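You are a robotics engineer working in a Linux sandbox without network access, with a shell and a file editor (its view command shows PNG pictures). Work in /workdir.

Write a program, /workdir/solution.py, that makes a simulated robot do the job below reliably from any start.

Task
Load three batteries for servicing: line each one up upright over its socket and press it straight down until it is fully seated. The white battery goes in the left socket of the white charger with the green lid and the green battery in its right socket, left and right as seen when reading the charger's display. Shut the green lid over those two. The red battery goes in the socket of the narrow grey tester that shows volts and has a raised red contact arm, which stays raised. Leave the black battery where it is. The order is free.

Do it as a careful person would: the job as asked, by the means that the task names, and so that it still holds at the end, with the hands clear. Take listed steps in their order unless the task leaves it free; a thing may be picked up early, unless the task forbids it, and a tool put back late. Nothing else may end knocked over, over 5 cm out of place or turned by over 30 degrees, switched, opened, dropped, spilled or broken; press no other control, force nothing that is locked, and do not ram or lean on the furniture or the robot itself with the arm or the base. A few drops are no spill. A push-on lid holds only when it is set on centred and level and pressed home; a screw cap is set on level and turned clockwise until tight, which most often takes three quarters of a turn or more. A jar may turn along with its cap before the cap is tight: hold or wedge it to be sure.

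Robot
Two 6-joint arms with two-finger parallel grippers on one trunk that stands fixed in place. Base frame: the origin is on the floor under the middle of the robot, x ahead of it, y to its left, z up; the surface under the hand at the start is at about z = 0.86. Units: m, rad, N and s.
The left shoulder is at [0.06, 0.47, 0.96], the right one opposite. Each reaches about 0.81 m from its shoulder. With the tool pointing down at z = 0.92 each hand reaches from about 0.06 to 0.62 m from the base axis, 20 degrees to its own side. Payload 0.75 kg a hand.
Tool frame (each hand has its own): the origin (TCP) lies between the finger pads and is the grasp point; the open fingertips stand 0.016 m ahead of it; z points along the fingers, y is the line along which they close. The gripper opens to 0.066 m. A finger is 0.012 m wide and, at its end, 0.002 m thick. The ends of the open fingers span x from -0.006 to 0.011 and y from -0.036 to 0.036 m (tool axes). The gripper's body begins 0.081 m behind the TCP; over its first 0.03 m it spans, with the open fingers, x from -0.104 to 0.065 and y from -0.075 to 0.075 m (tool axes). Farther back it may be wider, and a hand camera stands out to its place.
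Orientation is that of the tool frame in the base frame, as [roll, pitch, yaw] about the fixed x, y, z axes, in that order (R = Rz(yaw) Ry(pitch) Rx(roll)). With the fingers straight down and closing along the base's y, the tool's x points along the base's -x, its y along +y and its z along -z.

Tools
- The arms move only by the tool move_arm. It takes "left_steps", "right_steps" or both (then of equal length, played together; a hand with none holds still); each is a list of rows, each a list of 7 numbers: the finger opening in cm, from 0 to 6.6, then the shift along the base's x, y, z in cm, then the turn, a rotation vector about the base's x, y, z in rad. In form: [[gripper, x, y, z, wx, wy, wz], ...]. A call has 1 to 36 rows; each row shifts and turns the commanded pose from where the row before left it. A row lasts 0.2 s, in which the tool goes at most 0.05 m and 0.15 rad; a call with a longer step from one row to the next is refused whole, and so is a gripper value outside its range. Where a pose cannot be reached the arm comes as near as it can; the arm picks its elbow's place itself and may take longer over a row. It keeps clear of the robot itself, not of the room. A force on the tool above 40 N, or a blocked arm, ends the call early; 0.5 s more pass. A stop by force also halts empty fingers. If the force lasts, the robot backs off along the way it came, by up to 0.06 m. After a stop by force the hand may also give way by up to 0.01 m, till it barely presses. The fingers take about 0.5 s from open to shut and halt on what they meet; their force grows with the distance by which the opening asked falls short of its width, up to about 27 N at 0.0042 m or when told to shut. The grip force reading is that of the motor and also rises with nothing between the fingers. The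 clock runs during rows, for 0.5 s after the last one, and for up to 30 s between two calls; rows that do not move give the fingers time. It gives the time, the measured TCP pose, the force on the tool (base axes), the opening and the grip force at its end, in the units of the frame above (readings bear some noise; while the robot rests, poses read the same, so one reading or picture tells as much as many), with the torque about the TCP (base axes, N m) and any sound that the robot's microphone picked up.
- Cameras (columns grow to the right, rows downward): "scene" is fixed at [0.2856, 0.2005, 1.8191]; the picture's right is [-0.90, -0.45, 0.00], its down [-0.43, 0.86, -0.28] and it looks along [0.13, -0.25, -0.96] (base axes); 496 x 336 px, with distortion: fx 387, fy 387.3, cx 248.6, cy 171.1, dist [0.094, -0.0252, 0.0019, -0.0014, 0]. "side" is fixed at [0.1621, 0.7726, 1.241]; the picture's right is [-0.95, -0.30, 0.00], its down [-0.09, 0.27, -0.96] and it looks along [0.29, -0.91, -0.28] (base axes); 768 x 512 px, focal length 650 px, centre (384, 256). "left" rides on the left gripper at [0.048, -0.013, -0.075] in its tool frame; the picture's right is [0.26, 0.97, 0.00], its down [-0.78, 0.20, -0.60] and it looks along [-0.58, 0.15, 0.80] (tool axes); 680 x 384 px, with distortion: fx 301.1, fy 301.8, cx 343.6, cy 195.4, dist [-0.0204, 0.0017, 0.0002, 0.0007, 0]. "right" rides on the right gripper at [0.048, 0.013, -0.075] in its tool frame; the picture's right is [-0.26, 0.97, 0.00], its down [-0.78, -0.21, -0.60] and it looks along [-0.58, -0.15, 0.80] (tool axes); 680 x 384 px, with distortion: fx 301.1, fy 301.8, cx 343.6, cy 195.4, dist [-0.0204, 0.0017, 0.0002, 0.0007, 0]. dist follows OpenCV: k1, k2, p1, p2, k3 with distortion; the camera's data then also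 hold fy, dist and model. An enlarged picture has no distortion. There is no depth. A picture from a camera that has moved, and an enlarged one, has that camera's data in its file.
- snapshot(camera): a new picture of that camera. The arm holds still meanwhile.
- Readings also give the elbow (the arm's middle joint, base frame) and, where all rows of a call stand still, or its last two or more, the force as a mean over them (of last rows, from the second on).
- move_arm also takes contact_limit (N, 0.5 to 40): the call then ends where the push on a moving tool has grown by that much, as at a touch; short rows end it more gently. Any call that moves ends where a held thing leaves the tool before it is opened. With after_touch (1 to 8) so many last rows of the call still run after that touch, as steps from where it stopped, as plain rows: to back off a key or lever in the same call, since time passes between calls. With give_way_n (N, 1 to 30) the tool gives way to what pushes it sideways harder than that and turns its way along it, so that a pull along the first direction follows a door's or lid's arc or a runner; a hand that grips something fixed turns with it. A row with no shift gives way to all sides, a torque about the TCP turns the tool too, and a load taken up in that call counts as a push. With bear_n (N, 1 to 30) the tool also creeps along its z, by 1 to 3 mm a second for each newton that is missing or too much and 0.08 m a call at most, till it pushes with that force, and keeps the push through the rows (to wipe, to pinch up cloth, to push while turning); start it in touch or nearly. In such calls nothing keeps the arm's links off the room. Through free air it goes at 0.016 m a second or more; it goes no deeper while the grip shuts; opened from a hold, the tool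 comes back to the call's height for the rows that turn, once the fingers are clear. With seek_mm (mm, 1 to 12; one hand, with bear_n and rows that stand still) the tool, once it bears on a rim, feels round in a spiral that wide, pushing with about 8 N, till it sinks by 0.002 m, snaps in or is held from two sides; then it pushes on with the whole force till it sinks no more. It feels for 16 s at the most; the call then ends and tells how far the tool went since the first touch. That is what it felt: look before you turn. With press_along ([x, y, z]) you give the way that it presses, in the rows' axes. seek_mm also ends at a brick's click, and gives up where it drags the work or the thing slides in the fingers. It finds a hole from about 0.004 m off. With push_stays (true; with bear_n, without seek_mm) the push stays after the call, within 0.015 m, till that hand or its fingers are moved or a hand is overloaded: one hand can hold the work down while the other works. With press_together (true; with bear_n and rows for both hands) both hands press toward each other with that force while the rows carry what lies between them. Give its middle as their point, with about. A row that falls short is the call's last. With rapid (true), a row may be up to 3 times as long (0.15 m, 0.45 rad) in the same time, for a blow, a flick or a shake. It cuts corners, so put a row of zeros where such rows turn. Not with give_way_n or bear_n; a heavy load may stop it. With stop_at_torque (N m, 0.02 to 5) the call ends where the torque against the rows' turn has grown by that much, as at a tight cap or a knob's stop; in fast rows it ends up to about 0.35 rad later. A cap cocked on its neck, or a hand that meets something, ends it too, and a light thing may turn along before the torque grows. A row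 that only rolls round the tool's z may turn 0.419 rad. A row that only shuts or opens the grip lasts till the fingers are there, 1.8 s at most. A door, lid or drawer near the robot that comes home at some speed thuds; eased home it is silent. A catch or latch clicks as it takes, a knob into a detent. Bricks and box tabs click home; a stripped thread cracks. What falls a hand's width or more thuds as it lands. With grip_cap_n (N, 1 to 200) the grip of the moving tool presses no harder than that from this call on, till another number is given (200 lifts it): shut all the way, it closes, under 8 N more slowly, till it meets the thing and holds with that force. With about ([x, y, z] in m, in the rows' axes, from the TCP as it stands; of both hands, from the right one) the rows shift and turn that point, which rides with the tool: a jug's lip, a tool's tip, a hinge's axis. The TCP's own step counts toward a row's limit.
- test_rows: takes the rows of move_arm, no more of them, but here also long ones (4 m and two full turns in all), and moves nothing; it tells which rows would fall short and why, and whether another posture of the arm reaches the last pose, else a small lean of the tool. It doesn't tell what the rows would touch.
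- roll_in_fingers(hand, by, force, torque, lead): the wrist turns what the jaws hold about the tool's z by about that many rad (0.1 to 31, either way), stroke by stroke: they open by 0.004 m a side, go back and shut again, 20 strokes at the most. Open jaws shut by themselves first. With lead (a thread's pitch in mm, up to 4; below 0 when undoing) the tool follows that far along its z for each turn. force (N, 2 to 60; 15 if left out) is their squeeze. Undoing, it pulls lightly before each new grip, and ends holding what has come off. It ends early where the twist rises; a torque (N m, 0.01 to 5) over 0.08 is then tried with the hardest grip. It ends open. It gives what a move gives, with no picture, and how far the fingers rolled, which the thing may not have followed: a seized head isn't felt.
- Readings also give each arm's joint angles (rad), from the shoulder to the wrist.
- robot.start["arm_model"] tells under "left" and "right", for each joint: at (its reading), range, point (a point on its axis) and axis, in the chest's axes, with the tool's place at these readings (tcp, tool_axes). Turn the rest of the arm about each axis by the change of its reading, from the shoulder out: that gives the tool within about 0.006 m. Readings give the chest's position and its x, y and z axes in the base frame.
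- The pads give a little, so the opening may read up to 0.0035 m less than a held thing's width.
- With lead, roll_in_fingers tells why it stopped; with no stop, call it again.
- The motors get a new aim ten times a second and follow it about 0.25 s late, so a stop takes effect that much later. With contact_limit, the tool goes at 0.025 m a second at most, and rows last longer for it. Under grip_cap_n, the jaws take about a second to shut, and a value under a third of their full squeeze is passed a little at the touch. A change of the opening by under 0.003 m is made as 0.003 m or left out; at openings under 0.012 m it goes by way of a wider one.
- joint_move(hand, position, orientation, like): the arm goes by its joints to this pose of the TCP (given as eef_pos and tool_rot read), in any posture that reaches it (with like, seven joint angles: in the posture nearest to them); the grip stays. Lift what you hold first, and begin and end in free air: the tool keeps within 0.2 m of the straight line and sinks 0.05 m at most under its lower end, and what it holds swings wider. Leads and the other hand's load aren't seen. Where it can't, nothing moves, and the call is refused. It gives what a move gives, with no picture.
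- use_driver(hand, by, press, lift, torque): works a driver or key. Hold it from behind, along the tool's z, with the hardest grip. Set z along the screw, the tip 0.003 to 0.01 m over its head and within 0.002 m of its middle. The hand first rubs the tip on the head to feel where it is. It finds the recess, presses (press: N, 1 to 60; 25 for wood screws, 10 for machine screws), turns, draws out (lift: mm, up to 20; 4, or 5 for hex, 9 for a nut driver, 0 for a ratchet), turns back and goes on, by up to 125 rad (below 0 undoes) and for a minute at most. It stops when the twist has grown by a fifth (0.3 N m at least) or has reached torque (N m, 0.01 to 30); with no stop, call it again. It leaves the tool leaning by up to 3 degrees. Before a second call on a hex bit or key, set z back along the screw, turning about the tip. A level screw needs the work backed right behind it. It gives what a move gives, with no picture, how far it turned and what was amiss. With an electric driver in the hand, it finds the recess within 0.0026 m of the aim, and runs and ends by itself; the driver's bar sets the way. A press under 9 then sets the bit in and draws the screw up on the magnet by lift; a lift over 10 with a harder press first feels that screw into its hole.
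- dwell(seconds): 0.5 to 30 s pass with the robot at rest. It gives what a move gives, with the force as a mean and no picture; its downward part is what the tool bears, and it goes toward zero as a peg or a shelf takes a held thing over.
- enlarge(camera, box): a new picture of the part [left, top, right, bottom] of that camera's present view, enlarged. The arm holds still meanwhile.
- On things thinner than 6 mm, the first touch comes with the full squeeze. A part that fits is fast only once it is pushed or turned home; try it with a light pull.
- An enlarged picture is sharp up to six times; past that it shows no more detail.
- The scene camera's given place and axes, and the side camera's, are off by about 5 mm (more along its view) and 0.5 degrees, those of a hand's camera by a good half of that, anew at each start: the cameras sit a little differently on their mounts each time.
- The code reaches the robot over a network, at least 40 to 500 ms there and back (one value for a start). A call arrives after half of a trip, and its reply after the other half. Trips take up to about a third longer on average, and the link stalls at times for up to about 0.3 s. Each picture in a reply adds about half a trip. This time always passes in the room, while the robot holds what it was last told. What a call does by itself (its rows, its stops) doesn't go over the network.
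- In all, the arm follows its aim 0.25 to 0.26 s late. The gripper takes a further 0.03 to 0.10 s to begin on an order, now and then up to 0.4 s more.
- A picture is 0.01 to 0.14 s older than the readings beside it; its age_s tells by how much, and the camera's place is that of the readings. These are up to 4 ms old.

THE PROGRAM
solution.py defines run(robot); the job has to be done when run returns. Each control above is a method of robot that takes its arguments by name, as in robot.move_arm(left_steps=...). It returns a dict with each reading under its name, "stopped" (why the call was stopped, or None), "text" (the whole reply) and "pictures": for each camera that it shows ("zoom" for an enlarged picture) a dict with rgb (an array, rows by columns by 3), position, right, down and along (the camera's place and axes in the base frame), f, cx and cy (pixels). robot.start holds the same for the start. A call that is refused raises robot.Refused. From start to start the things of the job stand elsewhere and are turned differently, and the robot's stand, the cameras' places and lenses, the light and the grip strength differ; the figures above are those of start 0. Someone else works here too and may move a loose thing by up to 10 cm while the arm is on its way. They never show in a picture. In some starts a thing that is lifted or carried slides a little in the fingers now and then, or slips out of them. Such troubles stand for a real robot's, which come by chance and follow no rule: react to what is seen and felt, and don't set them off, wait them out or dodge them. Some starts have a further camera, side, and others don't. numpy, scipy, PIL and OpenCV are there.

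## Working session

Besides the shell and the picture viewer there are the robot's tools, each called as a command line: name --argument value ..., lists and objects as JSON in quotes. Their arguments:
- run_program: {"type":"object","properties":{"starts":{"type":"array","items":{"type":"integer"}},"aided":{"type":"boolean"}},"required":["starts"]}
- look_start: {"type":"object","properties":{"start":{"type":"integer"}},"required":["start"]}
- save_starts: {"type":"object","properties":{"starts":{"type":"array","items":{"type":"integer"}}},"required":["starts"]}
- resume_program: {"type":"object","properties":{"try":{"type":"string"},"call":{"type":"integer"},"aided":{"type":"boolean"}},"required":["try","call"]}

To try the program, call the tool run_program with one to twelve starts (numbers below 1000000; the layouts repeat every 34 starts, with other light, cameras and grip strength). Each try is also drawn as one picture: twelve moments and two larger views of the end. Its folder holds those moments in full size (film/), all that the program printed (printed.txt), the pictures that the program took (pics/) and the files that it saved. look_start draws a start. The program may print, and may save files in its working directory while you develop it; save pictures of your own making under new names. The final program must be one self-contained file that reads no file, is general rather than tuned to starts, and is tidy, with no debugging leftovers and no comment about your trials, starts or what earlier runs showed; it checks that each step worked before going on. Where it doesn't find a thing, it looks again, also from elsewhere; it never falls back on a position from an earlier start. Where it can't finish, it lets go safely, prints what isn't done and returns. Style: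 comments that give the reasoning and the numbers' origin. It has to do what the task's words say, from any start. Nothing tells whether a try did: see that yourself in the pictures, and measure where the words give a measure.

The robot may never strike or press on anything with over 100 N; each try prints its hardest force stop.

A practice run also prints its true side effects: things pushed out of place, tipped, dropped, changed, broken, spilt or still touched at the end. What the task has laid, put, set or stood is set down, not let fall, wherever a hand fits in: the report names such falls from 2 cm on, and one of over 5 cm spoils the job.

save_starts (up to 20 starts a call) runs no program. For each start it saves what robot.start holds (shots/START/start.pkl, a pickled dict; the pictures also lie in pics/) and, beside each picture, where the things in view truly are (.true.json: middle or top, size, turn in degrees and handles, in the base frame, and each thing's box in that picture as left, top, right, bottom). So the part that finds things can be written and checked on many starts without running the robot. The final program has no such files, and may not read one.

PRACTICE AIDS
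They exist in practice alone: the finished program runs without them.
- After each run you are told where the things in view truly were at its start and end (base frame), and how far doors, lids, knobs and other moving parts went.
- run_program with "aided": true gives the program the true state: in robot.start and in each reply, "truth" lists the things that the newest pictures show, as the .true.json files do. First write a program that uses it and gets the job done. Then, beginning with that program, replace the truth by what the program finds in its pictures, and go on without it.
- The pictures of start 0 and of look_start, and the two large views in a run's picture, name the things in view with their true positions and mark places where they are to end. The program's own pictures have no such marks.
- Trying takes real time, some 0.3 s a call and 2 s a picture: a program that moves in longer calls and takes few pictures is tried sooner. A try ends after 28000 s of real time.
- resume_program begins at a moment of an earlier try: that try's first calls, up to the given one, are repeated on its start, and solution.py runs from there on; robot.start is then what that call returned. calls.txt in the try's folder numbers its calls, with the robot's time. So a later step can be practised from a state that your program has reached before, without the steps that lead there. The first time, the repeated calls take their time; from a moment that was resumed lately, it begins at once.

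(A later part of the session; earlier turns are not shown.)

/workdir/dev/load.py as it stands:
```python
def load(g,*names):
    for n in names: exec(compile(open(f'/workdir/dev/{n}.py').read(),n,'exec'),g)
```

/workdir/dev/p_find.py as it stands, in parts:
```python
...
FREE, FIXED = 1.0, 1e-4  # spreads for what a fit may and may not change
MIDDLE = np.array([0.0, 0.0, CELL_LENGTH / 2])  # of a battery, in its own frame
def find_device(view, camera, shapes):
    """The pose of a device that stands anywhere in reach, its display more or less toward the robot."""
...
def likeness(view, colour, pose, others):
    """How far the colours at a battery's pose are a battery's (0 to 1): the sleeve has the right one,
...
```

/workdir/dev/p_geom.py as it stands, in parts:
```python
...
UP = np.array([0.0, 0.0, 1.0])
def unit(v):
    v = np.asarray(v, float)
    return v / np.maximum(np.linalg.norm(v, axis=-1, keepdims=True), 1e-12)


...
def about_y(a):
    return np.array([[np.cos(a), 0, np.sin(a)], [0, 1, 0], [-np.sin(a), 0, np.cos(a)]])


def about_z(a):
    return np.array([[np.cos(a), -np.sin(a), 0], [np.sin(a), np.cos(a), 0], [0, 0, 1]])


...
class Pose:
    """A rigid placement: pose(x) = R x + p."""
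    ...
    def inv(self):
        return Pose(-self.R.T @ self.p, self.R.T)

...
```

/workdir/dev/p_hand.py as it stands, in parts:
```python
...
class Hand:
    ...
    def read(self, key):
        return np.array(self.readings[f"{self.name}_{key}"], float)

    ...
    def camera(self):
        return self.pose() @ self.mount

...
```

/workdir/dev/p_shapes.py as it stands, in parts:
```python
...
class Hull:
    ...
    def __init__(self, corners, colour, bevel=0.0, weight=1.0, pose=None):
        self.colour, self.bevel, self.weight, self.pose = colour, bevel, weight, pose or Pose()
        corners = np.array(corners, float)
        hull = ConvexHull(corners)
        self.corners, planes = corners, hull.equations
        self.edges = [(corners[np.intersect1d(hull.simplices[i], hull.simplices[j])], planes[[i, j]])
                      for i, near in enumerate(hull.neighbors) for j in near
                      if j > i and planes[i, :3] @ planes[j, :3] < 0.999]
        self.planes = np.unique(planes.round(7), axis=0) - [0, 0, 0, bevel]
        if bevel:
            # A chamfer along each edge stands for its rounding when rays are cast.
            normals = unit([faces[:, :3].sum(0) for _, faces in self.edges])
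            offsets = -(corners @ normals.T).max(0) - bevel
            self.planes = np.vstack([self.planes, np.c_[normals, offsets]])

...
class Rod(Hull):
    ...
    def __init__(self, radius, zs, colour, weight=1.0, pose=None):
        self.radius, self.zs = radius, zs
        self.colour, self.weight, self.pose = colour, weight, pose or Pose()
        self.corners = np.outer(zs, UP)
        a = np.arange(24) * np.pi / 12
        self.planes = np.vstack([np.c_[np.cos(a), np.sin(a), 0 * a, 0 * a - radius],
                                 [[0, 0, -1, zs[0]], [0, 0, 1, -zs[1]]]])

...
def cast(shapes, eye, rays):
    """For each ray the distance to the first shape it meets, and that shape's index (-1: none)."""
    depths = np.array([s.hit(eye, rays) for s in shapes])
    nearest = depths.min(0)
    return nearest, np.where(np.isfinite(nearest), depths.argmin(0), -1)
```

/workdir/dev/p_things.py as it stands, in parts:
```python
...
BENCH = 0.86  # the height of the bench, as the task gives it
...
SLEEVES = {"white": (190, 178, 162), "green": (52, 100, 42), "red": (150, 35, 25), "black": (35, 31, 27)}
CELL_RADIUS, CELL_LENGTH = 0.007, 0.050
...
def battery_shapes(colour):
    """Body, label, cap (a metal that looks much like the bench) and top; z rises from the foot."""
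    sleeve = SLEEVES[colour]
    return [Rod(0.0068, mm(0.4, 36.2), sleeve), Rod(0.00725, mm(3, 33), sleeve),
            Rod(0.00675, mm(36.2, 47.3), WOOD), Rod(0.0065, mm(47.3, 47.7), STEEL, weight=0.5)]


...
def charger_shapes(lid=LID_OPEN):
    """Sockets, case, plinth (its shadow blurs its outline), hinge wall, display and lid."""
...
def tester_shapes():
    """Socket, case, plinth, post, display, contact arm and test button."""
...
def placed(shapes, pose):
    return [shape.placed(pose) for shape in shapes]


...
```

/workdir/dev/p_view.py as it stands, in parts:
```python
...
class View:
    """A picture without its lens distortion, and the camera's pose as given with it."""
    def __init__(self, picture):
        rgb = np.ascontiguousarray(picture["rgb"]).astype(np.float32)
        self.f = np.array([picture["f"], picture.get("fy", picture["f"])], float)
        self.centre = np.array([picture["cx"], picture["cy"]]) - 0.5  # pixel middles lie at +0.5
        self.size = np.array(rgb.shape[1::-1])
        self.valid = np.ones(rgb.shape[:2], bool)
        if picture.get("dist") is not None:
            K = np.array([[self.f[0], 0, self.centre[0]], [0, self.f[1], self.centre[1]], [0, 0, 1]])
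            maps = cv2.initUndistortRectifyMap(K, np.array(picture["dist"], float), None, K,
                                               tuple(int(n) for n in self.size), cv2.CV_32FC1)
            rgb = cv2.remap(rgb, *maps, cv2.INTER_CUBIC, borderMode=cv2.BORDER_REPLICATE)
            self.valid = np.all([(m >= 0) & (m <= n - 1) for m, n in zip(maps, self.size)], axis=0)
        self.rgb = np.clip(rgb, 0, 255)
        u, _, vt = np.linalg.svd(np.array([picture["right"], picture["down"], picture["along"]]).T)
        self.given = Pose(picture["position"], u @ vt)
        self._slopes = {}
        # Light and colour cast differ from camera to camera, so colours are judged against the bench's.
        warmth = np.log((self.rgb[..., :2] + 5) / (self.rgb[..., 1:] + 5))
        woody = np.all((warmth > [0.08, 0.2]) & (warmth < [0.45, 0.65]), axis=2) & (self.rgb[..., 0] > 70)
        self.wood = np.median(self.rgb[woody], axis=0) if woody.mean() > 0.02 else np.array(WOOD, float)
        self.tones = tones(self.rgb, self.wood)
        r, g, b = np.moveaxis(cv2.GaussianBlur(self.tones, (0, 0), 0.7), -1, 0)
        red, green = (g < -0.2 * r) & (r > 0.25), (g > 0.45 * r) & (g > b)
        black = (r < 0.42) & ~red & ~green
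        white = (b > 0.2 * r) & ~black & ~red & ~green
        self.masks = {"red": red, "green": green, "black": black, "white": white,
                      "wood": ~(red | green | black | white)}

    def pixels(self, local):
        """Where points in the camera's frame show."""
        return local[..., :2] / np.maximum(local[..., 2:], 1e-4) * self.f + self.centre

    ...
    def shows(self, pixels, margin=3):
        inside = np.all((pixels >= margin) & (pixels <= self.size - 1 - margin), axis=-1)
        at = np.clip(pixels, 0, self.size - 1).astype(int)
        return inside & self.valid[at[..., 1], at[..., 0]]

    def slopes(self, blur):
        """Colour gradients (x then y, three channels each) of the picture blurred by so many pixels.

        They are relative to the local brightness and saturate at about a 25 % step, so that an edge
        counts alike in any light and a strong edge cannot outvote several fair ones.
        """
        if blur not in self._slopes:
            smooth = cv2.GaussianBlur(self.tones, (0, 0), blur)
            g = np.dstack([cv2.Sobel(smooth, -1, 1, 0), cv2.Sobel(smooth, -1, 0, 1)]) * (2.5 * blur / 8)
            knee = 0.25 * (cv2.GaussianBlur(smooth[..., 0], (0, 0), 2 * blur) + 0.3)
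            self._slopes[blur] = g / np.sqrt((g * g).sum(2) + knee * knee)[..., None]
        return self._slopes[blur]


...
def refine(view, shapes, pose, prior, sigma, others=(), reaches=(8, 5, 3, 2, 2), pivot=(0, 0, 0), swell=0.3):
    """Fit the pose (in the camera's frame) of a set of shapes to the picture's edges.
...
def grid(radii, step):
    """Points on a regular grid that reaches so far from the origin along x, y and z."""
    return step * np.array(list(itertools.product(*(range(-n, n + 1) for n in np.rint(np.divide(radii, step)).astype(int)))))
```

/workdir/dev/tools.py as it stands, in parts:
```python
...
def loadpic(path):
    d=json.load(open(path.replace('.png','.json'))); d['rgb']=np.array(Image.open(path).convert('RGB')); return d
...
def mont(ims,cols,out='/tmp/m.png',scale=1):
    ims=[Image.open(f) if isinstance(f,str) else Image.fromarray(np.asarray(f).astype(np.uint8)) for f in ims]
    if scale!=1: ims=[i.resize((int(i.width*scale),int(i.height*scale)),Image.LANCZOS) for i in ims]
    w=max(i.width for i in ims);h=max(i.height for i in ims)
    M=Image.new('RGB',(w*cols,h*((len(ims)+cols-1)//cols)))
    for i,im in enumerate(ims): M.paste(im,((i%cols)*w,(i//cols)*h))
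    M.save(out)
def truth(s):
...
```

```bash
cd /workdir/dev; cat p_things.py p_hand.py p_find.py
```

```text
# ----------------------------------------------------------------------------------------------
# The things of the job. Sizes are measured on enlarged pictures; colours are as they show when
# the bench shows as WOOD.
# ----------------------------------------------------------------------------------------------
BENCH = 0.86  # the height of the bench, as the task gives it
WOOD, DARK, STEEL = (175, 135, 85), (38, 34, 31), (165, 158, 150)
SLEEVES = {"white": (190, 178, 162), "green": (52, 100, 42), "red": (150, 35, 25), "black": (35, 31, 27)}
CELL_RADIUS, CELL_LENGTH = 0.007, 0.050
FLOOR, RIM = 0.022, 0.044  # a socket's floor and rim over the bench; its 18 mm leave 2 mm a side
HINGE, LID_OPEN = np.array([0.062, 0.0, 0.076]), np.radians(100)

# A device's x runs from its display to its hinge, so whoever reads the display has +y on the left.
SOCKETS = {"white": ("charger", np.array([0.02, 0.03, FLOOR])),
           "green": ("charger", np.array([0.02, -0.03, FLOOR])),
           "red": ("tester", np.array([0.02, 0.0, FLOOR]))}


def mm(*values):
    return np.array(values, float) / 1000


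def battery_shapes(colour):
    """Body, label, cap (a metal that looks much like the bench) and top; z rises from the foot."""
    sleeve = SLEEVES[colour]
    return [Rod(0.0068, mm(0.4, 36.2), sleeve), Rod(0.00725, mm(3, 33), sleeve),
            Rod(0.00675, mm(36.2, 47.3), WOOD), Rod(0.0065, mm(47.3, 47.7), STEEL, weight=0.5)]


def socket_shape(colour):
    return box(mm(-12.9, 12.9), mm(-12.9, 12.9), (0, RIM - FLOOR), DARK, 0.0008, pose=Pose(SOCKETS[colour][1]))


def lid_shapes(angle):
    hinge = Pose(HINGE, about_y(angle) @ about_z(np.pi))
    return [box(mm(0.7, 62.2), mm(-49.6, 49.6), mm(-3.1, 4.3), SLEEVES["green"], 0.002, 0.5, hinge),
            box(mm(62, 78.3), mm(-24.8, 24.8), mm(-1.9, 3.4), DARK, 0.0015, 0.5, hinge)]


def charger_shapes(lid=LID_OPEN):
    """Sockets, case, plinth (its shadow blurs its outline), hinge wall, display and lid."""
    return [socket_shape("white"), socket_shape("green"),
            box(mm(-65, 65), mm(-65, 65), mm(5.6, 22), (195, 182, 168), 0.0048),
            box(mm(-65, 65), mm(-65, 65), mm(2, 9.8), DARK, 0.001, 0.3),
            box(mm(51.5, 64), mm(-49.3, 49.3), mm(20, 73.2), (170, 160, 150), 0.002),
            box(mm(-53.3, -30), mm(-32.4, 51.2), mm(21.9, 22.4), (8, 14, 6)), *lid_shapes(lid)]


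def tester_shapes():
    """Socket, case, plinth, post, display, contact arm and test button."""
    hinge = Pose(mm(62, 0, 79), about_y(LID_OPEN) @ about_z(np.pi))
    return [socket_shape("red"), box(mm(-70, 70), mm(-42.4, 42.4), mm(5.6, 22), (118, 108, 102), 0.0024),
            box(mm(-70, 70), mm(-43, 43), mm(2, 9.8), DARK, 0.001, 0.3),
            box(mm(56.1, 67.9), mm(-11.8, 11.8), mm(22, 75.7), DARK, 0.0015),
            box(mm(-60.8, -34.9), mm(-20.2, 42.3), mm(21.9, 22.4), (160, 160, 130)),
            box(mm(-3.7, 66.9), mm(-9.8, 9.8), mm(-2.5, 2.8), SLEEVES["red"], 0.0015, 0.5, hinge),
            Rod(0.0087, mm(22, 27.5), SLEEVES["red"], pose=Pose(mm(-18, -28, 0)))]


def finger_shapes(gap):
    """Each finger's wedge, knuckle and root in the tool's frame, for that reading of the gap."""
    shapes = []
    for side in (1, -1):
        def across(*span):
            return sorted(side * (gap / 2 + mm(*span)))
        wedge = [*itertools.product(mm(-2.9, 7.4), across(1, 2.8), [0.020]),
                 *itertools.product(mm(-20.5, 17.5), across(5.7, 24.9), [-0.030])]
        shapes += [Hull(wedge, DARK),
                   Rod(0.0099, across(6, 27.4), DARK, 0.0, Pose(mm(17.7, 0, -48.8), turn([-np.pi / 2, 0, 0]))),
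                   box(mm(-21, 20), across(6, 25), mm(-81, -29), DARK, weight=0.0)]
    return shapes


def placed(shapes, pose):
    return [shape.placed(pose) for shape in shapes]


class Thing:
    """Shapes and where they stand on the bench (None while that isn't known)."""

    def __init__(self, shapes):
        self.shapes, self.pose = shapes, None

    def solids(self):
        return placed(self.shapes, self.pose) if self.pose else []
# ----------------------------------------------------------------------------------------------
# Arms
# ----------------------------------------------------------------------------------------------
UPPER_ARM, FOREARM, WRIST_TO_TCP = 0.3059, 0.300, 0.200  # from the arm model's joint points


class Setback(Exception):
    """A step did not work out; the hands retire and the bench is surveyed anew."""


def tool_axes(heading, tilt):
    """The tool's orientation with level jaws, leaning by `tilt` from straight down toward `heading`."""
    return about_z(heading) @ about_y(-tilt) @ np.diag([-1.0, 1.0, -1.0])


def between(a, b, shares):
    twist = turn_of(b.R @ a.R.T)
    return [Pose(a.p + s * (b.p - a.p), turn(s * twist) @ a.R) for s in shares]


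def way(a, b, step):
    """Poses from a (left out) to b, at most `step` metres and 3 * step radians apart."""
    length = max(np.linalg.norm(b.p - a.p), np.linalg.norm(turn_of(b.R @ a.R.T)) / 3)
    count = max(1, int(np.ceil(length / step)))
    return between(a, b, np.arange(1, count + 1) / count)


class Hand:
    """One arm. Its readings are degrees and millimetres off the truth, so every pose here is the read
    one corrected by `shift` and `skew`, which the hand's camera keeps up to date."""

    def __init__(self, robot, readings, name):
        self.robot, self.readings, self.name = robot, readings, name
        side = 1 if name == "left" else -1
        self.shoulder = np.array([0.06, 0.47 * side, 0.96])
        along, right = unit([-0.577, 0.1528 * side, 0.8022]), unit([0.256 * side, 0.9667, 0])
        self.mount = Pose([0.048, -0.013 * side, -0.075], np.c_[right, np.cross(along, right), along])
        # Parked, the hand hangs over the robot's own base, where it hides none of the bench.
        self.parking = Pose([0.11, 0.2 * side, 1.12], tool_axes(-1.3 * side, 0))
        self.shift, self.skew, self.calibrated = np.zeros(3), np.eye(3), False
        self.opening = self.read("finger_gap")
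        self.held = None  # the pose, in the tool's frame, of the battery between the fingers

    def read(self, key):
        return np.array(self.readings[f"{self.name}_{key}"], float)

    def pose(self):
        return Pose(self.read("eef_pos") + self.shift,
                    Rotation.from_euler("xyz", self.read("tool_rot")).as_matrix() @ self.skew)

    def camera(self):
        return self.pose() @ self.mount

    def correct(self, camera):
        """Take the camera's pose as a picture has shown it."""
        now, true = self.pose(), camera @ self.mount.inv()
        self.shift, self.skew = self.shift + true.p - now.p, self.skew @ now.R.T @ true.R

    def bearing(self, point):
        return np.arctan2(*(point - self.shoulder)[1::-1])

    def posture(self, pose):
        """For a tool pose: the wrist's distance from the shoulder, and the wrist's three angles."""
        R = pose.R @ self.skew.T
        wrist = pose.p - self.shift - WRIST_TO_TCP * R[:, 2] - self.shoulder
        span = np.linalg.norm(wrist)
        droop = np.arccos(np.clip((span ** 2 + FOREARM ** 2 - UPPER_ARM ** 2) / (2 * span * FOREARM), -1, 1))
        forearm = about_z(np.arctan2(wrist[1], wrist[0])) @ about_y(np.arccos(wrist[2] / span) + droop)
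        M = forearm.T @ R
        return span, np.arctan2(M[1, 2], M[0, 2]), np.arccos(np.clip(M[2, 2], -1, 1)), np.arctan2(M[2, 1], -M[2, 0])

    def call(self, control, **arguments):
        reply = getattr(self.robot, control)(**arguments)
        self.readings.update(reply)
        return reply

    def follow(self, poses, still=1):
        """Play rows through these poses, counted from where the hand is; False if they were cut short."""
        poses = [self.pose(), *poses]
        grip = float(np.clip(100 * self.opening, 0, 6.6))
        rows = [[grip, *(100 * (b.p - a.p)).tolist(), *turn_of(b.R @ a.R.T).tolist()]
                for a, b in zip(poses, poses[1:])] + [[grip, 0, 0, 0, 0, 0, 0]] * still
        for first in range(0, len(rows), 36):
            reply = self.call("move_arm", **{f"{self.name}_steps": rows[first:first + 36]})
            if reply["stopped"] or any("out of reach" in key for key in reply):
                return False
        return True

    def glide(self, target, step=0.01):
        return self.follow(way(self.pose(), target, step))

    def settle(self, target, near, step=0.01, tries=8):
        """Go until the readings are within `near` of the target. Friction only ever leaves the joints
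        short of their aim, so asking again for what is missing closes in from one side."""
        for _ in range(tries):
            now = self.pose()
            if np.all(np.abs(target.p - now.p) <= near) and np.linalg.norm(turn_of(target.R @ now.R.T)) < 0.03:
                return True
            self.glide(target, step)
        return False

    def set_fingers(self, opening):
        self.opening = opening
        self.follow([], still=4)

    def look(self, box=None):
        return take(self.robot, self.name, box)


def take(robot, camera, box=None):
    reply = robot.snapshot(camera=camera) if box is None else robot.enlarge(camera=camera, box=[int(n) for n in box])
    return View(reply["pictures"][camera if box is None else "zoom"])
# ----------------------------------------------------------------------------------------------
# Finding things in a picture. `camera` is the camera's pose and `scenery` the shapes of other
# things that are known, both in the base frame.
# ----------------------------------------------------------------------------------------------
FREE, FIXED = 1.0, 1e-4  # spreads for what a fit may and may not change
MIDDLE = np.array([0.0, 0.0, CELL_LENGTH / 2])  # of a battery, in its own frame


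def find_device(view, camera, shapes):
    """The pose of a device that stands anywhere in reach, its display more or less toward the robot."""
    eye = camera.inv()
    guesses = [eye @ Pose([0.5, 0, BENCH] + spot, about_z(yaw))
               for spot in grid((0.16, 0.32, 0), 0.16) for yaw in np.radians(np.arange(-50, 51, 10))]
    fits = [refine(view, shapes, pose, pose, (0.01, 0.01, FIXED, FIXED, FIXED, 0.2), reaches=(4, 3, 2, 2))
            for pose in sweep(view, shapes, guesses, grid((0.08, 0.08, 0), 0.005) @ eye.R.T)[:5]]
    best = max(fits, key=lambda fit: fit.share * fit.count, default=None)
    return camera @ best.pose if best and best.share > 0.4 else None


def likeness(view, colour, pose, others):
    """How far the colours at a battery's pose are a battery's (0 to 1): the sleeve has the right one,
    the top is steel, and the bench shows all round, as far as nothing known is in the way."""
    shapes, eye = placed(battery_shapes(colour), pose), np.zeros(3)
    pixels = np.unique(np.rint(view.pixels(pose(MIDDLE + grid((0.012, 0.012, 0.03), 0.0015)))), axis=0)
    pixels = pixels[view.shows(pixels)]
    rays, (columns, rows) = view.rays(pixels), pixels.astype(int).T
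    _, met = cast([*shapes, *others], eye, rays)
    core, halo = (np.isfinite(Rod(CELL_RADIUS + d, (-d, CELL_LENGTH + d), None, pose=pose).hit(eye, rays))
                  for d in (-0.001, 0.002))
    sleeve, top, around = core & ((met == 0) | (met == 1)), core & (met == 3), ~halo & (met < 0)
    if sleeve.sum() < 25:
        return 0.0
    shares = {name: mask[rows, columns] for name, mask in view.masks.items()}
    # Labels bear print, and the white one takes on the bench's colour in the shade.
    own = shares[colour][sleeve].mean()
    rival = max(shares[name][sleeve].mean() for name in ("red", "green") if name != colour)
    if colour == "white":
        own, rival = own + 0.5 * shares["wood"][sleeve].mean(), rival + 0.5 * shares["black"][sleeve].mean()
    LOG.append((round(own,2),round(rival,2),round(shares["white"][top].mean(),2) if top.sum()>10 else None, round(shares["wood"][around].mean(),2) if around.sum()>10 else None))
    return (np.clip(1.5 * (own - 2 * rival), 0, 1) * (shares["white"][top].mean() if top.sum() > 25 else 1)
            * (shares["wood"][around].mean() if around.sum() > 25 else 1))


def find_battery(view, camera, colour, guesses, radius, scenery):
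    """The pose of the battery of this colour, if it rests within `radius` (along the bench) of one of
    the guessed poses; else None."""
    eye, shapes = camera.inv(), battery_shapes(colour)
    others, guesses = placed(scenery, eye), [eye @ guess for guess in guesses]
    guesses = [guess for guess in guesses if view.shows(view.pixels(guess(MIDDLE)), margin=0)]
    best = None
    for pose in sweep(view, shapes, guesses, grid((radius, radius, 0), 0.0015) @ eye.R.T)[:6]:
        # It may shift along the bench and turn about the vertical; the camera's height is less sure.
        vertical = np.abs(eye.R[:, 2] @ pose.R) > 0.5
        sigma = (*np.where(vertical, 0.003, 0.01), *np.where(vertical, 0.3, 0.01))
        fit = refine(view, shapes, pose, pose, sigma, others, (5, 3, 2, 2), MIDDLE)
        share = likeness(view, colour, fit.pose, others)
        LOG[:]=[l for l in LOG if len(l)>4]+[(colour, round(fit.share, 2), fit.count, round(share, 2), (camera @ fit.pose).p, LOG[-1] if LOG and len(LOG[-1])==4 else None)]
        if fit.share > 0.5 and share > 0.4 and (best is None or fit.share + share > best[0]):
            best = fit.share + share, camera @ fit.pose
```

```bash
cd /workdir/dev; cat tools.py t_find.py x3.py load.py build.sh; ls ../runs ../runs/010_start1 ../runs/010_start1/pics; cat ../runs/010_start1/calls.txt | head -80
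```

```text
import pickle,json,glob,os
from PIL import Image
np.set_printoptions(precision=4,suppress=True,linewidth=200)
def loadpic(path):
    d=json.load(open(path.replace('.png','.json'))); d['rgb']=np.array(Image.open(path).convert('RGB')); return d
def draw(view,shapes,others=(),up=1,reach=2,img=None,gain=1):
    im=img if img is not None else cv2.resize(np.clip(255*(view.rgb/255)**(1/gain),0,255).astype(np.uint8),None,fx=up,fy=up,interpolation=cv2.INTER_CUBIC)
    e=Edges(view,shapes,others)
    if len(e)==0: return im
    gap,clear=e.offsets(view,reach)
    for p,g,c in zip(e.pixels,gap,clear):
        col=(0,255,255) if (c>.5 and abs(g)<1) else (255,0,255)
        cv2.circle(im,tuple(int(v) for v in np.rint(((p+.5)*up-.5)*16)),14,col,-1,cv2.LINE_AA,4)
    return im
def mont(ims,cols,out='/tmp/m.png',scale=1):
    ims=[Image.open(f) if isinstance(f,str) else Image.fromarray(np.asarray(f).astype(np.uint8)) for f in ims]
    if scale!=1: ims=[i.resize((int(i.width*scale),int(i.height*scale)),Image.LANCZOS) for i in ims]
    w=max(i.width for i in ims);h=max(i.height for i in ims)
    M=Image.new('RGB',(w*cols,h*((len(ims)+cols-1)//cols)))
    for i,im in enumerate(ims): M.paste(im,((i%cols)*w,(i//cols)*h))
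    M.save(out)
def truth(s):
    out=[];seen=set()
    for f in sorted(glob.glob(f'/workdir/shots/{s}/pics/*.true.json')):
        for t in json.load(open(f))['things']:
            key=(t['name'],tuple(t.get('centre',t.get('top'))))
            if key not in seen: seen.add(key); out.append(t)
    g=lambda n:[np.array(t['centre']) for t in out if t['name']==n]
    w=[np.array(t['top']) for t in out if t['name']=='battery charger first well'][0]
    c=w-[.02,.03,.022]; r=g('rechargeable battery'); a=g('alkaline battery')
    r=sorted(r,key=lambda p:-p[1]); a=sorted(a,key=lambda p:-p[1]); f=lambda p:np.r_[p[:2],.86]
    return dict(charger=c,tester=c+[-.1,.17,0],white=f(r[0]),green=f(r[1]),red=f(a[0]),black=c+[-.21,-.02,0])
import sys,time; sys.path.insert(0,'/workdir/dev')
from load import load; load(globals(),'p_head','p_geom','p_shapes','p_view','p_things','p_hand','p_find','tools')
LOG=[]
if sys.argv[1]=='dev':
  for s in range(34):
    v=View(pickle.load(open(f'shots/{s}/start.pkl','rb'))['pictures']['scene']); T=truth(s); t=time.time(); out=[]
    for n,S in(('charger',charger_shapes()),('tester',tester_shapes())):
        p=find_device(v,v.given,S)
        if p is None: out.append(None); continue
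        f=refine(v,S,v.given.inv()@p,v.given.inv()@p,[FIXED]*6,reaches=(2,))
        out+=[((p.p-T[n])*1000).round(0)[:2],round(np.degrees(turn_of(p.R)[2]),1),round(f.share,2)]
    print(s,*out,round(time.time()-t,1))
else:
  for s in(1,2,11,13):
    d=f'runs/010_start{s}/pics/'; T=truth(s); v=View(loadpic(sorted(glob.glob(d+'*scene.png'))[-1]))
    sc=placed(charger_shapes(),c:=find_device(v,v.given,charger_shapes()))+placed(tester_shapes(),find_device(v,v.given,tester_shapes()))
    for f in sorted(glob.glob(d+'*zoom.png')):
        v=View(loadpic(f)); t=time.time(); out=[]
        for col in SLEEVES:
            LOG.clear(); p=find_battery(v,v.given,col,[Pose([.5,0,BENCH]+g) for g in grid((.24,.54,0),.06)],.03,sc)
            tr=T[col]+c.p-T['charger']; vis=v.shows(v.pixels(v.given.inv()(tr+MIDDLE)),10)
            good=[(*l[1:4],*[np.nan if x is None else x for x in l[5] or ()]) for l in LOG if np.linalg.norm(l[4]-tr)<.008]; bad=max([(min(l[1],l[3]),*l[1:4]) for l in LOG if np.linalg.norm(l[4]-tr)>.012],default=None)
            if vis or p or (bad and bad[0]>.25): out.append(f"{col}:{'vis' if vis else ''} {None if p is None else ((p.p-tr)*1000).round(0)} {np.array(good[:1]).ravel()} bad {np.array(bad[1:]) if bad else ''};")
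        print(s,*out,round(time.time()-t,1))
import pickle
np.set_printoptions(precision=1,suppress=True,linewidth=200)
def truths(robot):
    T=robot.start['truth']; T=T['things'] if isinstance(T,dict) else T
    g=lambda n:[np.array(t.get('centre',t.get('top'))) for t in T if t['name']==n]
    c=g('battery charger')[0]; return c,g('rechargeable battery')+g('alkaline battery')
def run(robot):
    R=dict(robot.start); H={n:Hand(robot,R,n) for n in('left','right')}; log=[]
    c,bats=truths(robot)
    for h in H.values(): h.glide(h.parking,.04)
    v=take(robot,'scene')
    for b in bats:
        u=v.pixels(v.given.inv()(b)); half=v.size/8; u=np.clip(u,half,v.size-half); take(robot,'scene',[*(u-half),*(u+half)])
    for h,d in((H['left'],c+[-.1,.17,0]),(H['right'],c)):
        d=np.r_[d[:2],BENCH]; a=h.bearing(d)*.6
        P=Pose(d+about_z(a)@[-.135,0,.21],tool_axes(a,.26)); h.glide(P,.04); h.look(); log.append((h.name,'look',h.pose().p,h.pose().R))
        if h.name=='right':
            w=d+[.02,.03,0]; a=h.bearing(w); Rr=tool_axes(a,np.radians(42 if c[1]<-.01 else 46))
            for k,(back,z) in enumerate([(.04,.975),(0,.96),(.002,.957),(-.001,.955)]):
                P=Pose(w*[1,1,0]+about_z(a)@[-back,.001*k,z],Rr)
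                for i in range(6):
                    ok=h.glide(P if i<2 and k<2 else Pose(P.p,h.pose().R),.02); n=h.pose()
                    print(k,i,ok,about_z(-a)@(n.p-P.p)*1000,np.degrees(turn_of(n.R@P.R.T)),h.read('contact_force')[2])
                if k<2: h.look(); log.append((h.name,'hover',h.pose().p,h.pose().R))
            h.glide(h.pose().shifted([-.05,-.04,.12]),.03)
        h.glide(h.parking,.04)
    pickle.dump(log,open('log.pkl','wb'))
def load(g,*names):
    for n in names: exec(compile(open(f'/workdir/dev/{n}.py').read(),n,'exec'),g)
#!/bin/bash
cd /workdir/dev; python3 - "$@" <<'P'
import sys
open('/workdir/solution.py','w').write('\n\n'.join(open(f'{n}.py').read().rstrip('\n')+'\n' for n in sys.argv[1:]))
P
../runs:
003_start0
004_start0
005_start0
006_start0
007_start0
008_start0
009_start0
010_start1
010_start11
010_start13
010_start2

../runs/010_start1:
calls.txt
film
film.png
log.pkl
pics
printed.txt
solution.py

../runs/010_start1/pics:
000_left.json
000_left.png
000_right.json
000_right.png
000_scene.json
000_scene.png
000_side.json
000_side.png
004_scene.json
004_scene.png
005_zoom.json
005_zoom.png
006_zoom.json
006_zoom.png
007_zoom.json
007_zoom.png
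008_zoom.json
008_zoom.png
010_left.json
010_left.png
014_right.json
014_right.png
022_right.json
022_right.png
030_right.json
030_right.png
1 3.0 s move_arm
2 6.0 s move_arm
3 6.0 s snapshot
4 6.1 s enlarge
5 6.2 s enlarge
6 6.3 s enlarge
7 6.3 s enlarge
8 8.7 s move_arm
9 8.8 s snapshot
10 11.2 s move_arm
11 13.8 s move_arm
12 13.8 s snapshot
13 16.8 s move_arm
14 17.9 s move_arm
15 18.8 s move_arm
16 19.8 s move_arm
17 20.7 s move_arm
18 21.7 s move_arm
19 21.7 s snapshot
20 23.1 s move_arm
21 24.1 s move_arm
22 25.1 s move_arm
23 26.0 s move_arm
24 27.1 s move_arm
25 28.0 s move_arm
26 28.1 s snapshot
27 29.1 s move_arm
28 30.1 s move_arm
29 31.0 s move_arm
30 31.9 s move_arm
31 32.9 s move_arm
32 33.9 s move_arm
33 34.8 s move_arm
34 35.8 s move_arm
35 36.7 s move_arm
36 37.6 s move_arm
37 38.6 s move_arm
38 39.6 s move_arm
39 41.4 s move_arm
40 44.6 s move_arm
```

```bash
cd /workdir; python3 - <<'E'
import sys; sys.path.insert(0,'dev')
from load import load; load(globals(),'p_head','p_geom','p_shapes','p_view','p_things','p_hand','tools')
d='runs/010_start1/pics/'
mont([d+'004_scene.png',d+'005_zoom.png',d+'010_left.png',d+'014_right.png',d+'022_right.png',d+'030_right.png'],2)
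print(Image.open(d+'005_zoom.png').size, Image.open('/tmp/m.png').size)
E
```

```text
(496, 331) (1360, 1152)
```

View /tmp/m.png

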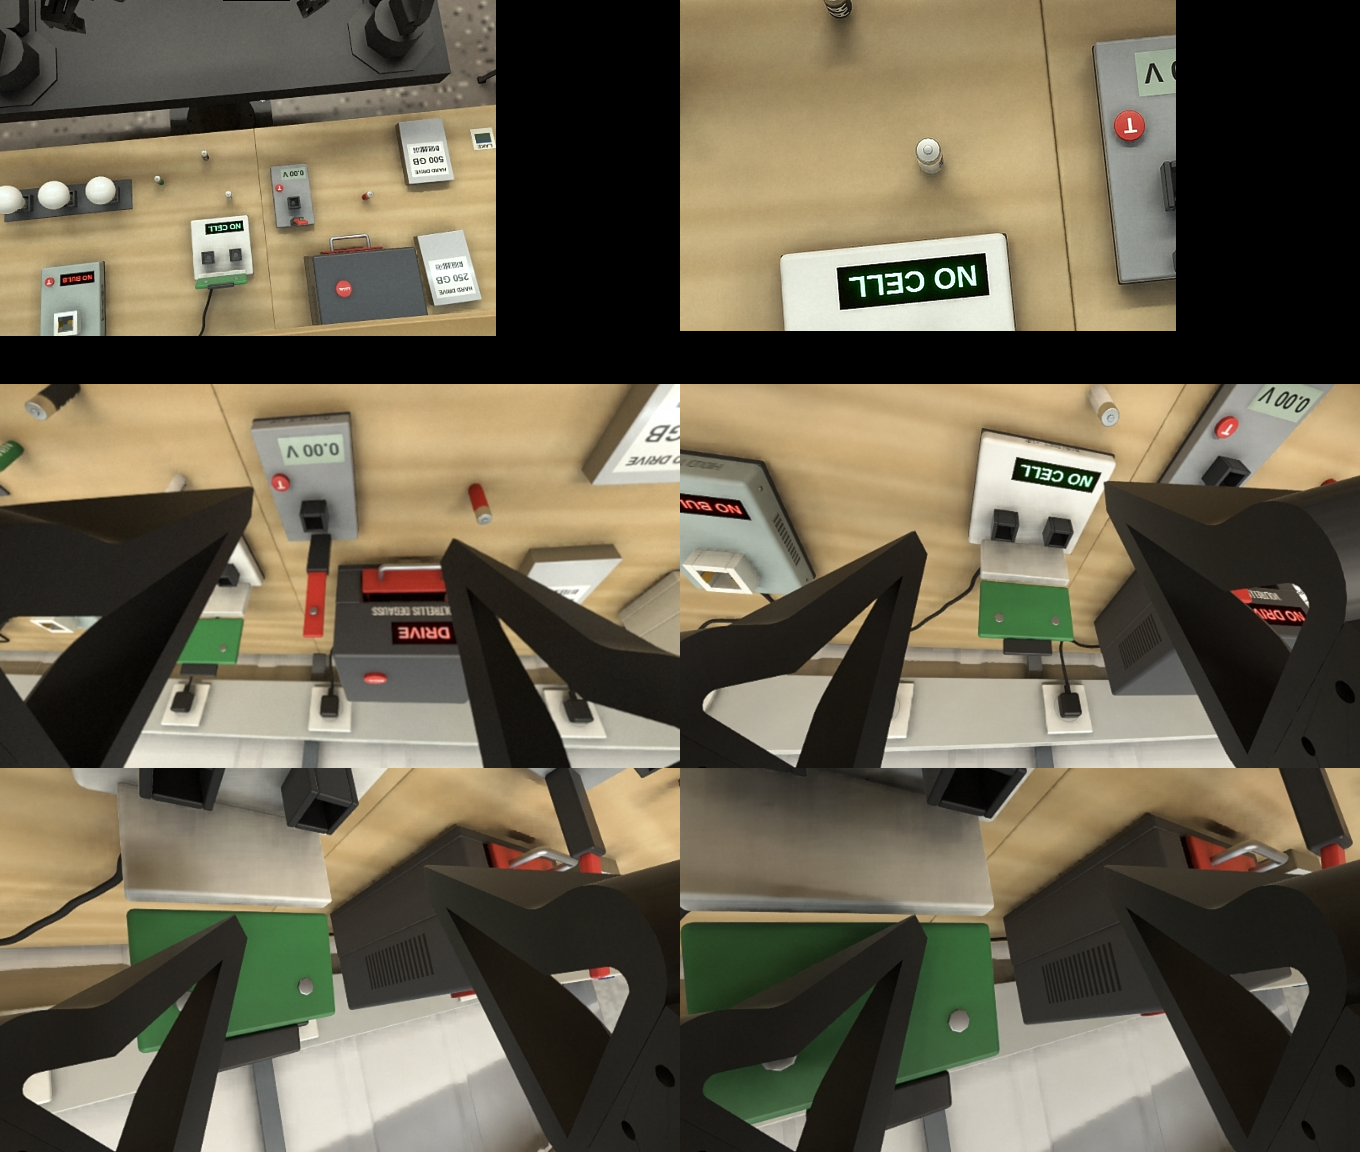

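```bash
cd /workdir/dev; python3 - <<'E'
s=open('p_view.py').read()
s=s.replace('''        self.masks = {"red": red, "green": green, "black": black, "white": white,
                      "wood": ~(red | green | black | white)}
''','''        self.labels = np.select([white, green, red, black], range(4), BARE)  # indices into COLOURS
''')
s=s.replace('''    def slopes(self, blur):''','''    def at(self, image, local):
        """The values of an image of this size where points in the camera's frame show."""
        column, row = np.moveaxis(np.rint(np.clip(self.pixels(local), 0, self.size - 1)).astype(int), -1, 0)
        return image[row, column]

    def cover(self, shapes):
        """Which pixels show one of these shapes (in the camera's frame)."""
        mask = np.zeros(self.labels.shape, np.uint8)
        for shape in shapes:
            corners = shape.pose(shape.hull)
            corners[:, 2] = corners[:, 2].clip(0.005)
            cv2.fillConvexPoly(mask, cv2.convexHull(np.rint(self.pixels(corners)).astype(np.int32)), 1)
        return mask > 0

    def slopes(self, blur):''')
open('p_view.py','w').write(s)
s=open('p_shapes.py').read()
s=s.replace('''        self.corners, planes = corners, hull.equations
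''','''        self.corners, planes = corners, hull.equations
        self.hull = corners + bevel * np.sign(corners - corners.mean(0))  # corners that enclose it
''')
s=s.replace('''        a = np.arange(24) * np.pi / 12
''','''        a = np.arange(24) * np.pi / 12
        self.hull = np.vstack([np.c_[radius * np.cos(a), radius * np.sin(a), 0 * a + z] for z in zs])
''')
open('p_shapes.py','w').write(s)
s=open('p_things.py').read()
s=s.replace('''CELL_RADIUS, CELL_LENGTH''','''COLOURS, BARE = list(SLEEVES), 4  # what a pixel may show: one of these colours, or else bare bench
CELL_RADIUS, CELL_LENGTH''',1)
open('p_things.py','w').write(s)
s=open('p_find.py').read()
s=s[:s.index('def likeness')]+'''def likeness(view, middles, axis, covered):
    """How far the colours round each of these middles are those of a battery along `axis` (camera frame):
    a sleeve of one colour, a steel top, and bench all round except where `covered` by a known thing.
    Gives that (0 to 1), and for each colour how many pixels of the sleeve show it."""
    sight = unit(middles)
    side = unit(np.cross(axis, sight))
    front, rise = np.cross(axis, side), np.cross(sight, side)
    facing = -sight @ axis
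    slant = np.sqrt(1 - facing ** 2)
    sleeve = [middles + (h - MIDDLE[2]) * axis + CELL_RADIUS * (np.cos(a) * front + np.sin(a) * side)
              for h in mm(5, 12, 19, 26, 33) for a in (-0.7, 0, 0.7)]
    ring = np.arange(8) * np.pi / 4
    top = [middles + (0.0477 - MIDDLE[2]) * axis + 0.0045 * (np.cos(a) * front + np.sin(a) * side) for a in ring]
    margin = 0.0035
    length = (MIDDLE[2] * slant + CELL_RADIUS * np.abs(facing) + margin)[:, None]
    around = [middles + u * length * rise + v * (CELL_RADIUS + margin) * side
              for u, v in [(-1, 0), (1, 0), *itertools.product((-0.8, -0.3, 0.3, 0.8), (-1, 1))]]
    sleeve, top, around = np.array(sleeve), np.array(top), np.array(around)
    own = np.array([(view.at(view.labels, sleeve) == k).mean(0) for k in range(len(COLOURS))]).T
    steel = (view.at(view.labels, top) == COLOURS.index("white")).mean(0)
    open_ = ~view.at(covered, around)
    free = ((view.at(view.labels, around) == BARE) & open_).sum(0) / np.maximum(open_.sum(0), 3)
    sleeve_area, top_area = 0.036 * 2 * CELL_RADIUS * slant, np.pi * CELL_RADIUS ** 2 * facing.clip(0)
    score = (sleeve_area * own.max(1) + top_area * steel) / (sleeve_area + top_area) * free
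    whole = view.shows(view.pixels(np.vstack([sleeve, top])), 0).all(0)
    return score * whole, own * (sleeve_area * (view.f[0] / np.linalg.norm(middles, axis=1)) ** 2)[:, None]


class Cell:
    """A battery at rest: its pose, and for each colour how many pixels of its sleeve have shown it."""

    def __init__(self, pose, votes):
        self.pose, self.votes = pose, votes

    def middle(self):
        return self.pose(MIDDLE)

    def stands(self):
        return self.pose.R[2, 2] > 0.7


def find_cells(view, camera, spots, scenery):
    """The batteries that stand or lie at any of these spots of the bench."""
    eye = camera.inv()
    others = placed(scenery, eye)
    covered = view.cover(others)
    spots = spots[view.shows(view.pixels(eye(spots + CELL_RADIUS * UP)), -50)]
    seeds = []
    for R in [np.eye(3)] + [about_z(a) @ about_y(np.pi / 2) for a in np.arange(16) * np.pi / 8]:
        stands = R[2, 2] > 0.5
        middles = eye(spots + (MIDDLE[2] if stands else CELL_RADIUS) * UP)
        middles = middles[stands | (view.at(view.labels, middles) != BARE)]
        scores, _ = likeness(view, middles, eye.R @ R[:, 2], covered)
        middles, scores = middles[scores > 0.3], scores[scores > 0.3]
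        seen = cast(others, np.zeros(3), unit(middles))[0] > np.linalg.norm(middles, axis=1)
        seeds += [(score, Pose(middle - eye.R @ R @ MIDDLE, eye.R @ R), stands)
                  for score, middle in zip(scores[seen], middles[seen])]

    def overlap(a, b):
        return np.linalg.norm(np.cross(a(MIDDLE), unit(b(MIDDLE)))) < 2 * CELL_RADIUS

    tried, found = [], []
    for _, pose, stands in sorted(seeds, key=lambda seed: -seed[0]):
        if any(overlap(pose, other) and pose.R[:, 2] @ other.R[:, 2] > 0.5 for other in tried):
            continue
        tried.append(pose)
        votes = likeness(view, pose(MIDDLE)[None], pose.R[:, 2], covered)[1][0]
        # It may shift along the bench and turn about the vertical; the camera's height is less sure.
        sigma = (0.01, 0.01, 0.004, 0.01, 0.01, FIXED) if stands else (0.004, 0.01, 0.01, 0.3, 0.01, FIXED)
        fit = refine(view, battery_shapes(COLOURS[votes.argmax()]), pose, pose, sigma, others, (5, 3, 2, 2), MIDDLE)
        score, votes = likeness(view, fit.pose(MIDDLE)[None], fit.pose.R[:, 2], covered)
        LOG.append((stands, round(fit.share, 2), fit.count, round(score[0], 2), votes[0].round(), (camera @ fit.pose).p))
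        if fit.share > 0.5 and score[0] > 0.35:
            found.append((fit.share + score[0], fit.pose, votes[0]))
    return [Cell(camera @ pose, votes) for quality, pose, votes in found
            if not any(overlap(pose, other) for better, other, _ in found if better > quality)]
'''
open('p_find.py','w').write(s)
E
cat > t_find.py <<'E'
import sys,time; sys.path.insert(0,'/workdir/dev')
from load import load; load(globals(),'p_head','p_geom','p_shapes','p_view','p_things','p_hand','p_find','tools')
LOG=[]
for s in(1,2,11,13):
    d=f'runs/010_start{s}/pics/'; T=truth(s); v=View(loadpic(sorted(glob.glob(d+'*scene.png'))[-1]))
    sc=placed(charger_shapes(),c:=find_device(v,v.given,charger_shapes()))+placed(tester_shapes(),find_device(v,v.given,tester_shapes()))
    for f in sorted(glob.glob(d+'*zoom.png')):
        v=View(loadpic(f)); t=time.time(); out=[]; LOG.clear()
        cells=find_cells(v,v.given,[.5,0,BENCH]+grid((.25,.55,0),.0025),sc)
        print(s,f[-12:],len(LOG),round(time.time()-t,1))
        for col in SLEEVES:
            tr=T[col]+c.p-T['charger']
            if v.shows(v.pixels(v.given.inv()(tr+MIDDLE)),10):
                print('   ',col,[(((k.pose.p-tr)*1000).round(0),k.stands()) for k in cells if np.linalg.norm(k.pose.p-tr)<.03],[l[1:5] for l in LOG if l[0] and np.linalg.norm(l[5]-tr)<.008], 'lying',[l[1:4] for l in LOG if not l[0] and np.linalg.norm(l[5]-tr)<.05 and l[1]>.4])
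        for k in cells:
            if min(np.linalg.norm(k.pose.p-(T[col]+c.p-T['charger'])) for col in SLEEVES)>.03: print('    FALSE',k.pose.p,k.stands(),[l[1:5] for l in LOG if np.allclose(l[5],k.pose.p)])
E
cd ..; python3 dev/t_find.py 2>&1 | sed 's/np.float64//g; s/array//g'
```

```text
1 005_zoom.png 56 3.2
    white [(([-1., -1.,  0.]), np.True_)] [((0.56), 43, (0.87), ([137.,   0.,   0.,   0.]))] lying []
1 006_zoom.png 60 3.2
    green [(([-0., -1., -0.]), np.True_)] [((0.87), 47, (1.0), ([  0., 382.,   0.,   0.]))] lying []
    black [(([-1., -1.,  0.]), np.True_)] [((0.91), 46, (0.84), ([ 99.,   0.,   0., 247.]))] lying []
1 007_zoom.png 60 2.9
    red [(([-1.,  1., -0.]), np.True_)] [((0.87), 45, (1.0), ([  0.,   0., 422.,   0.]))] lying []
1 008_zoom.png 71 5.0
    white [(([-0., -0.,  0.]), np.True_)] [((0.56), 39, (0.89), ([154.,   0.,   0.,   0.]))] lying []
    green [(([-0., -1., -0.]), np.True_)] [((0.9), 46, (0.94), ([  0., 331.,   0.,  25.]))] lying []
    black [(([-1., -1.,  0.]), np.True_)] [((0.91), 46, (0.88), ([ 99.,   0.,   0., 272.]))] lying []
2 005_zoom.png 111 11.6
    white [(([-0.,  1.,  0.]), np.True_)] [((0.75), 37, (0.91), ([155.,   0.,   0.,   0.]))] lying []
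    black [(([-1.,  1., -0.]), np.True_)] [((0.72), 42, (1.0), ([  0.,   0.,   0., 296.]))] lying []
2 006_zoom.png 70 4.4
    green [(([-1.,  1., -0.]), np.True_)] [((0.76), 42, (0.93), ([  0., 328.,   0.,  50.]))] lying []
    black [(([-1.,  1., -0.]), np.True_)] [((0.61), 38, (0.9), ([  0.,   0.,   0., 299.]))] lying []
2 007_zoom.png 28 0.9
    red [(([ 1.,  1., -0.]), np.True_)] [((0.79), 43, (0.85), ([  0.,   0., 205.,   0.]))] lying []
2 008_zoom.png 70 4.8
    white [(([-0.,  1.,  0.]), np.True_)] [((0.78), 37, (0.95), ([183.,   0.,   0.,   0.]))] lying []
    green [(([-0.,  0., -0.]), np.True_)] [((0.73), 38, (0.81), ([  0., 303.,   0.,  50.]))] lying []
    black [(([-1.,  1., -0.]), np.True_)] [((0.67), 41, (0.97), ([  0.,   0.,   0., 276.]))] lying []
11 005_zoom.png 69 3.5
    white [] [((0.47), 49, (0.6), ([56.,  0.,  0.,  0.]))] lying []
    black [(([-1., -0.,  0.]), np.True_)] [((0.91), 48, (0.86), ([  0.,   0.,   0., 370.]))] lying []
11 006_zoom.png 69 3.7
    green [(([-0., -1.,  0.]), np.True_)] [((0.87), 49, (0.89), ([  0., 258.,   0.,  47.]))] lying []
11 007_zoom.png 105 5.8
    red [(([-1.,  2., -0.]), np.True_)] [((0.85), 50, (0.96), ([  0.,   0., 545.,   0.]))] lying []
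11 008_zoom.png 65 4.1
    white [] [((0.43), 49, (0.6), ([56.,  0.,  0.,  0.]))] lying []
    black [(([-1., -0.,  0.]), np.True_)] [((0.91), 48, (0.76), ([  0.,   0.,   0., 268.]))] lying []
13 005_zoom.png 33 2.5
    white [(([0., 0., 0.]), np.True_)] [((0.68), 41, (0.93), ([193.,   0.,   0.,   0.]))] lying []
    black [(([ 1., -0., -0.]), np.True_)] [((0.65), 45, (0.87), ([  0.,   0.,   0., 185.]))] lying []
13 006_zoom.png 63 4.8
    green [(([ 1.,  0., -0.]), np.True_)] [((0.88), 44, (0.9), ([  0., 339.,   0.,  56.]))] lying []
13 007_zoom.png 18 0.8
    red [(([-1., -1.,  0.]), np.True_)] [((0.81), 47, (0.85), ([  0.,   0., 165.,   0.]))] lying []
13 008_zoom.png 49 4.1
    white [(([0., 0., 0.]), np.True_)] [((0.7), 41, (0.98), ([225.,   0.,   0.,   0.]))] lying []
    black [(([ 1., -0., -0.]), np.True_)] [((0.64), 45, (0.79), ([ 19.,   0.,   0., 130.]))] lying []
```

```bash
cd /workdir; cat > dev/t2.py <<'E'
import sys,time; sys.path.insert(0,'/workdir/dev')
from load import load; load(globals(),'p_head','p_geom','p_shapes','p_view','p_things','p_hand','p_find','tools')
LOG=[]; ims=[]
PAL=np.array([[255,255,255],[0,200,0],[255,0,0],[0,0,0],[150,110,60]],np.uint8)
for s,n in((11,'005'),(2,'005'),(1,'005')):
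    d=f'runs/010_start{s}/pics/'; T=truth(s); v=View(loadpic(sorted(glob.glob(d+'*scene.png'))[-1]))
    sc=placed(charger_shapes(),c:=find_device(v,v.given,charger_shapes()))+placed(tester_shapes(),find_device(v,v.given,tester_shapes()))
    v=View(loadpic(d+n+'_zoom.png')); LOG.clear()
    cells=find_cells(v,v.given,[.5,0,BENCH]+grid((.25,.55,0),.0025),sc)
    im=PAL[v.labels].copy()
    for l in LOG: cv2.circle(im,tuple(int(x) for x in v.pixels(v.given.inv()(l[5]))),3,(0,0,255) if l[0] else (255,0,255),-1)
    print(s,sorted([(float(l[1]+l[3]),float(l[1]),float(l[3]),bool(l[0])) for l in LOG])[::-1][:5])
    ims+=[v.rgb,im]
mont(ims,2)
E
python3 dev/t2.py
```

```text
11 [(1.77, 0.91, 0.86, True), (1.22, 0.22, 1.0, True), (1.0699999999999998, 0.47, 0.6, True), (1.01, 0.2, 0.81, True), (0.96, 0.11, 0.85, True)]
2 [(1.72, 0.72, 1.0, True), (1.6600000000000001, 0.75, 0.91, True), (1.42, 0.42, 1.0, True), (1.4, 0.4, 1.0, True), (1.38, 0.38, 1.0, True)]
1 [(1.5, 0.5, 1.0, True), (1.4300000000000002, 0.56, 0.87, True), (1.34, 0.34, 1.0, True), (1.21, 0.21, 1.0, True), (1.19, 0.19, 1.0, True)]
```

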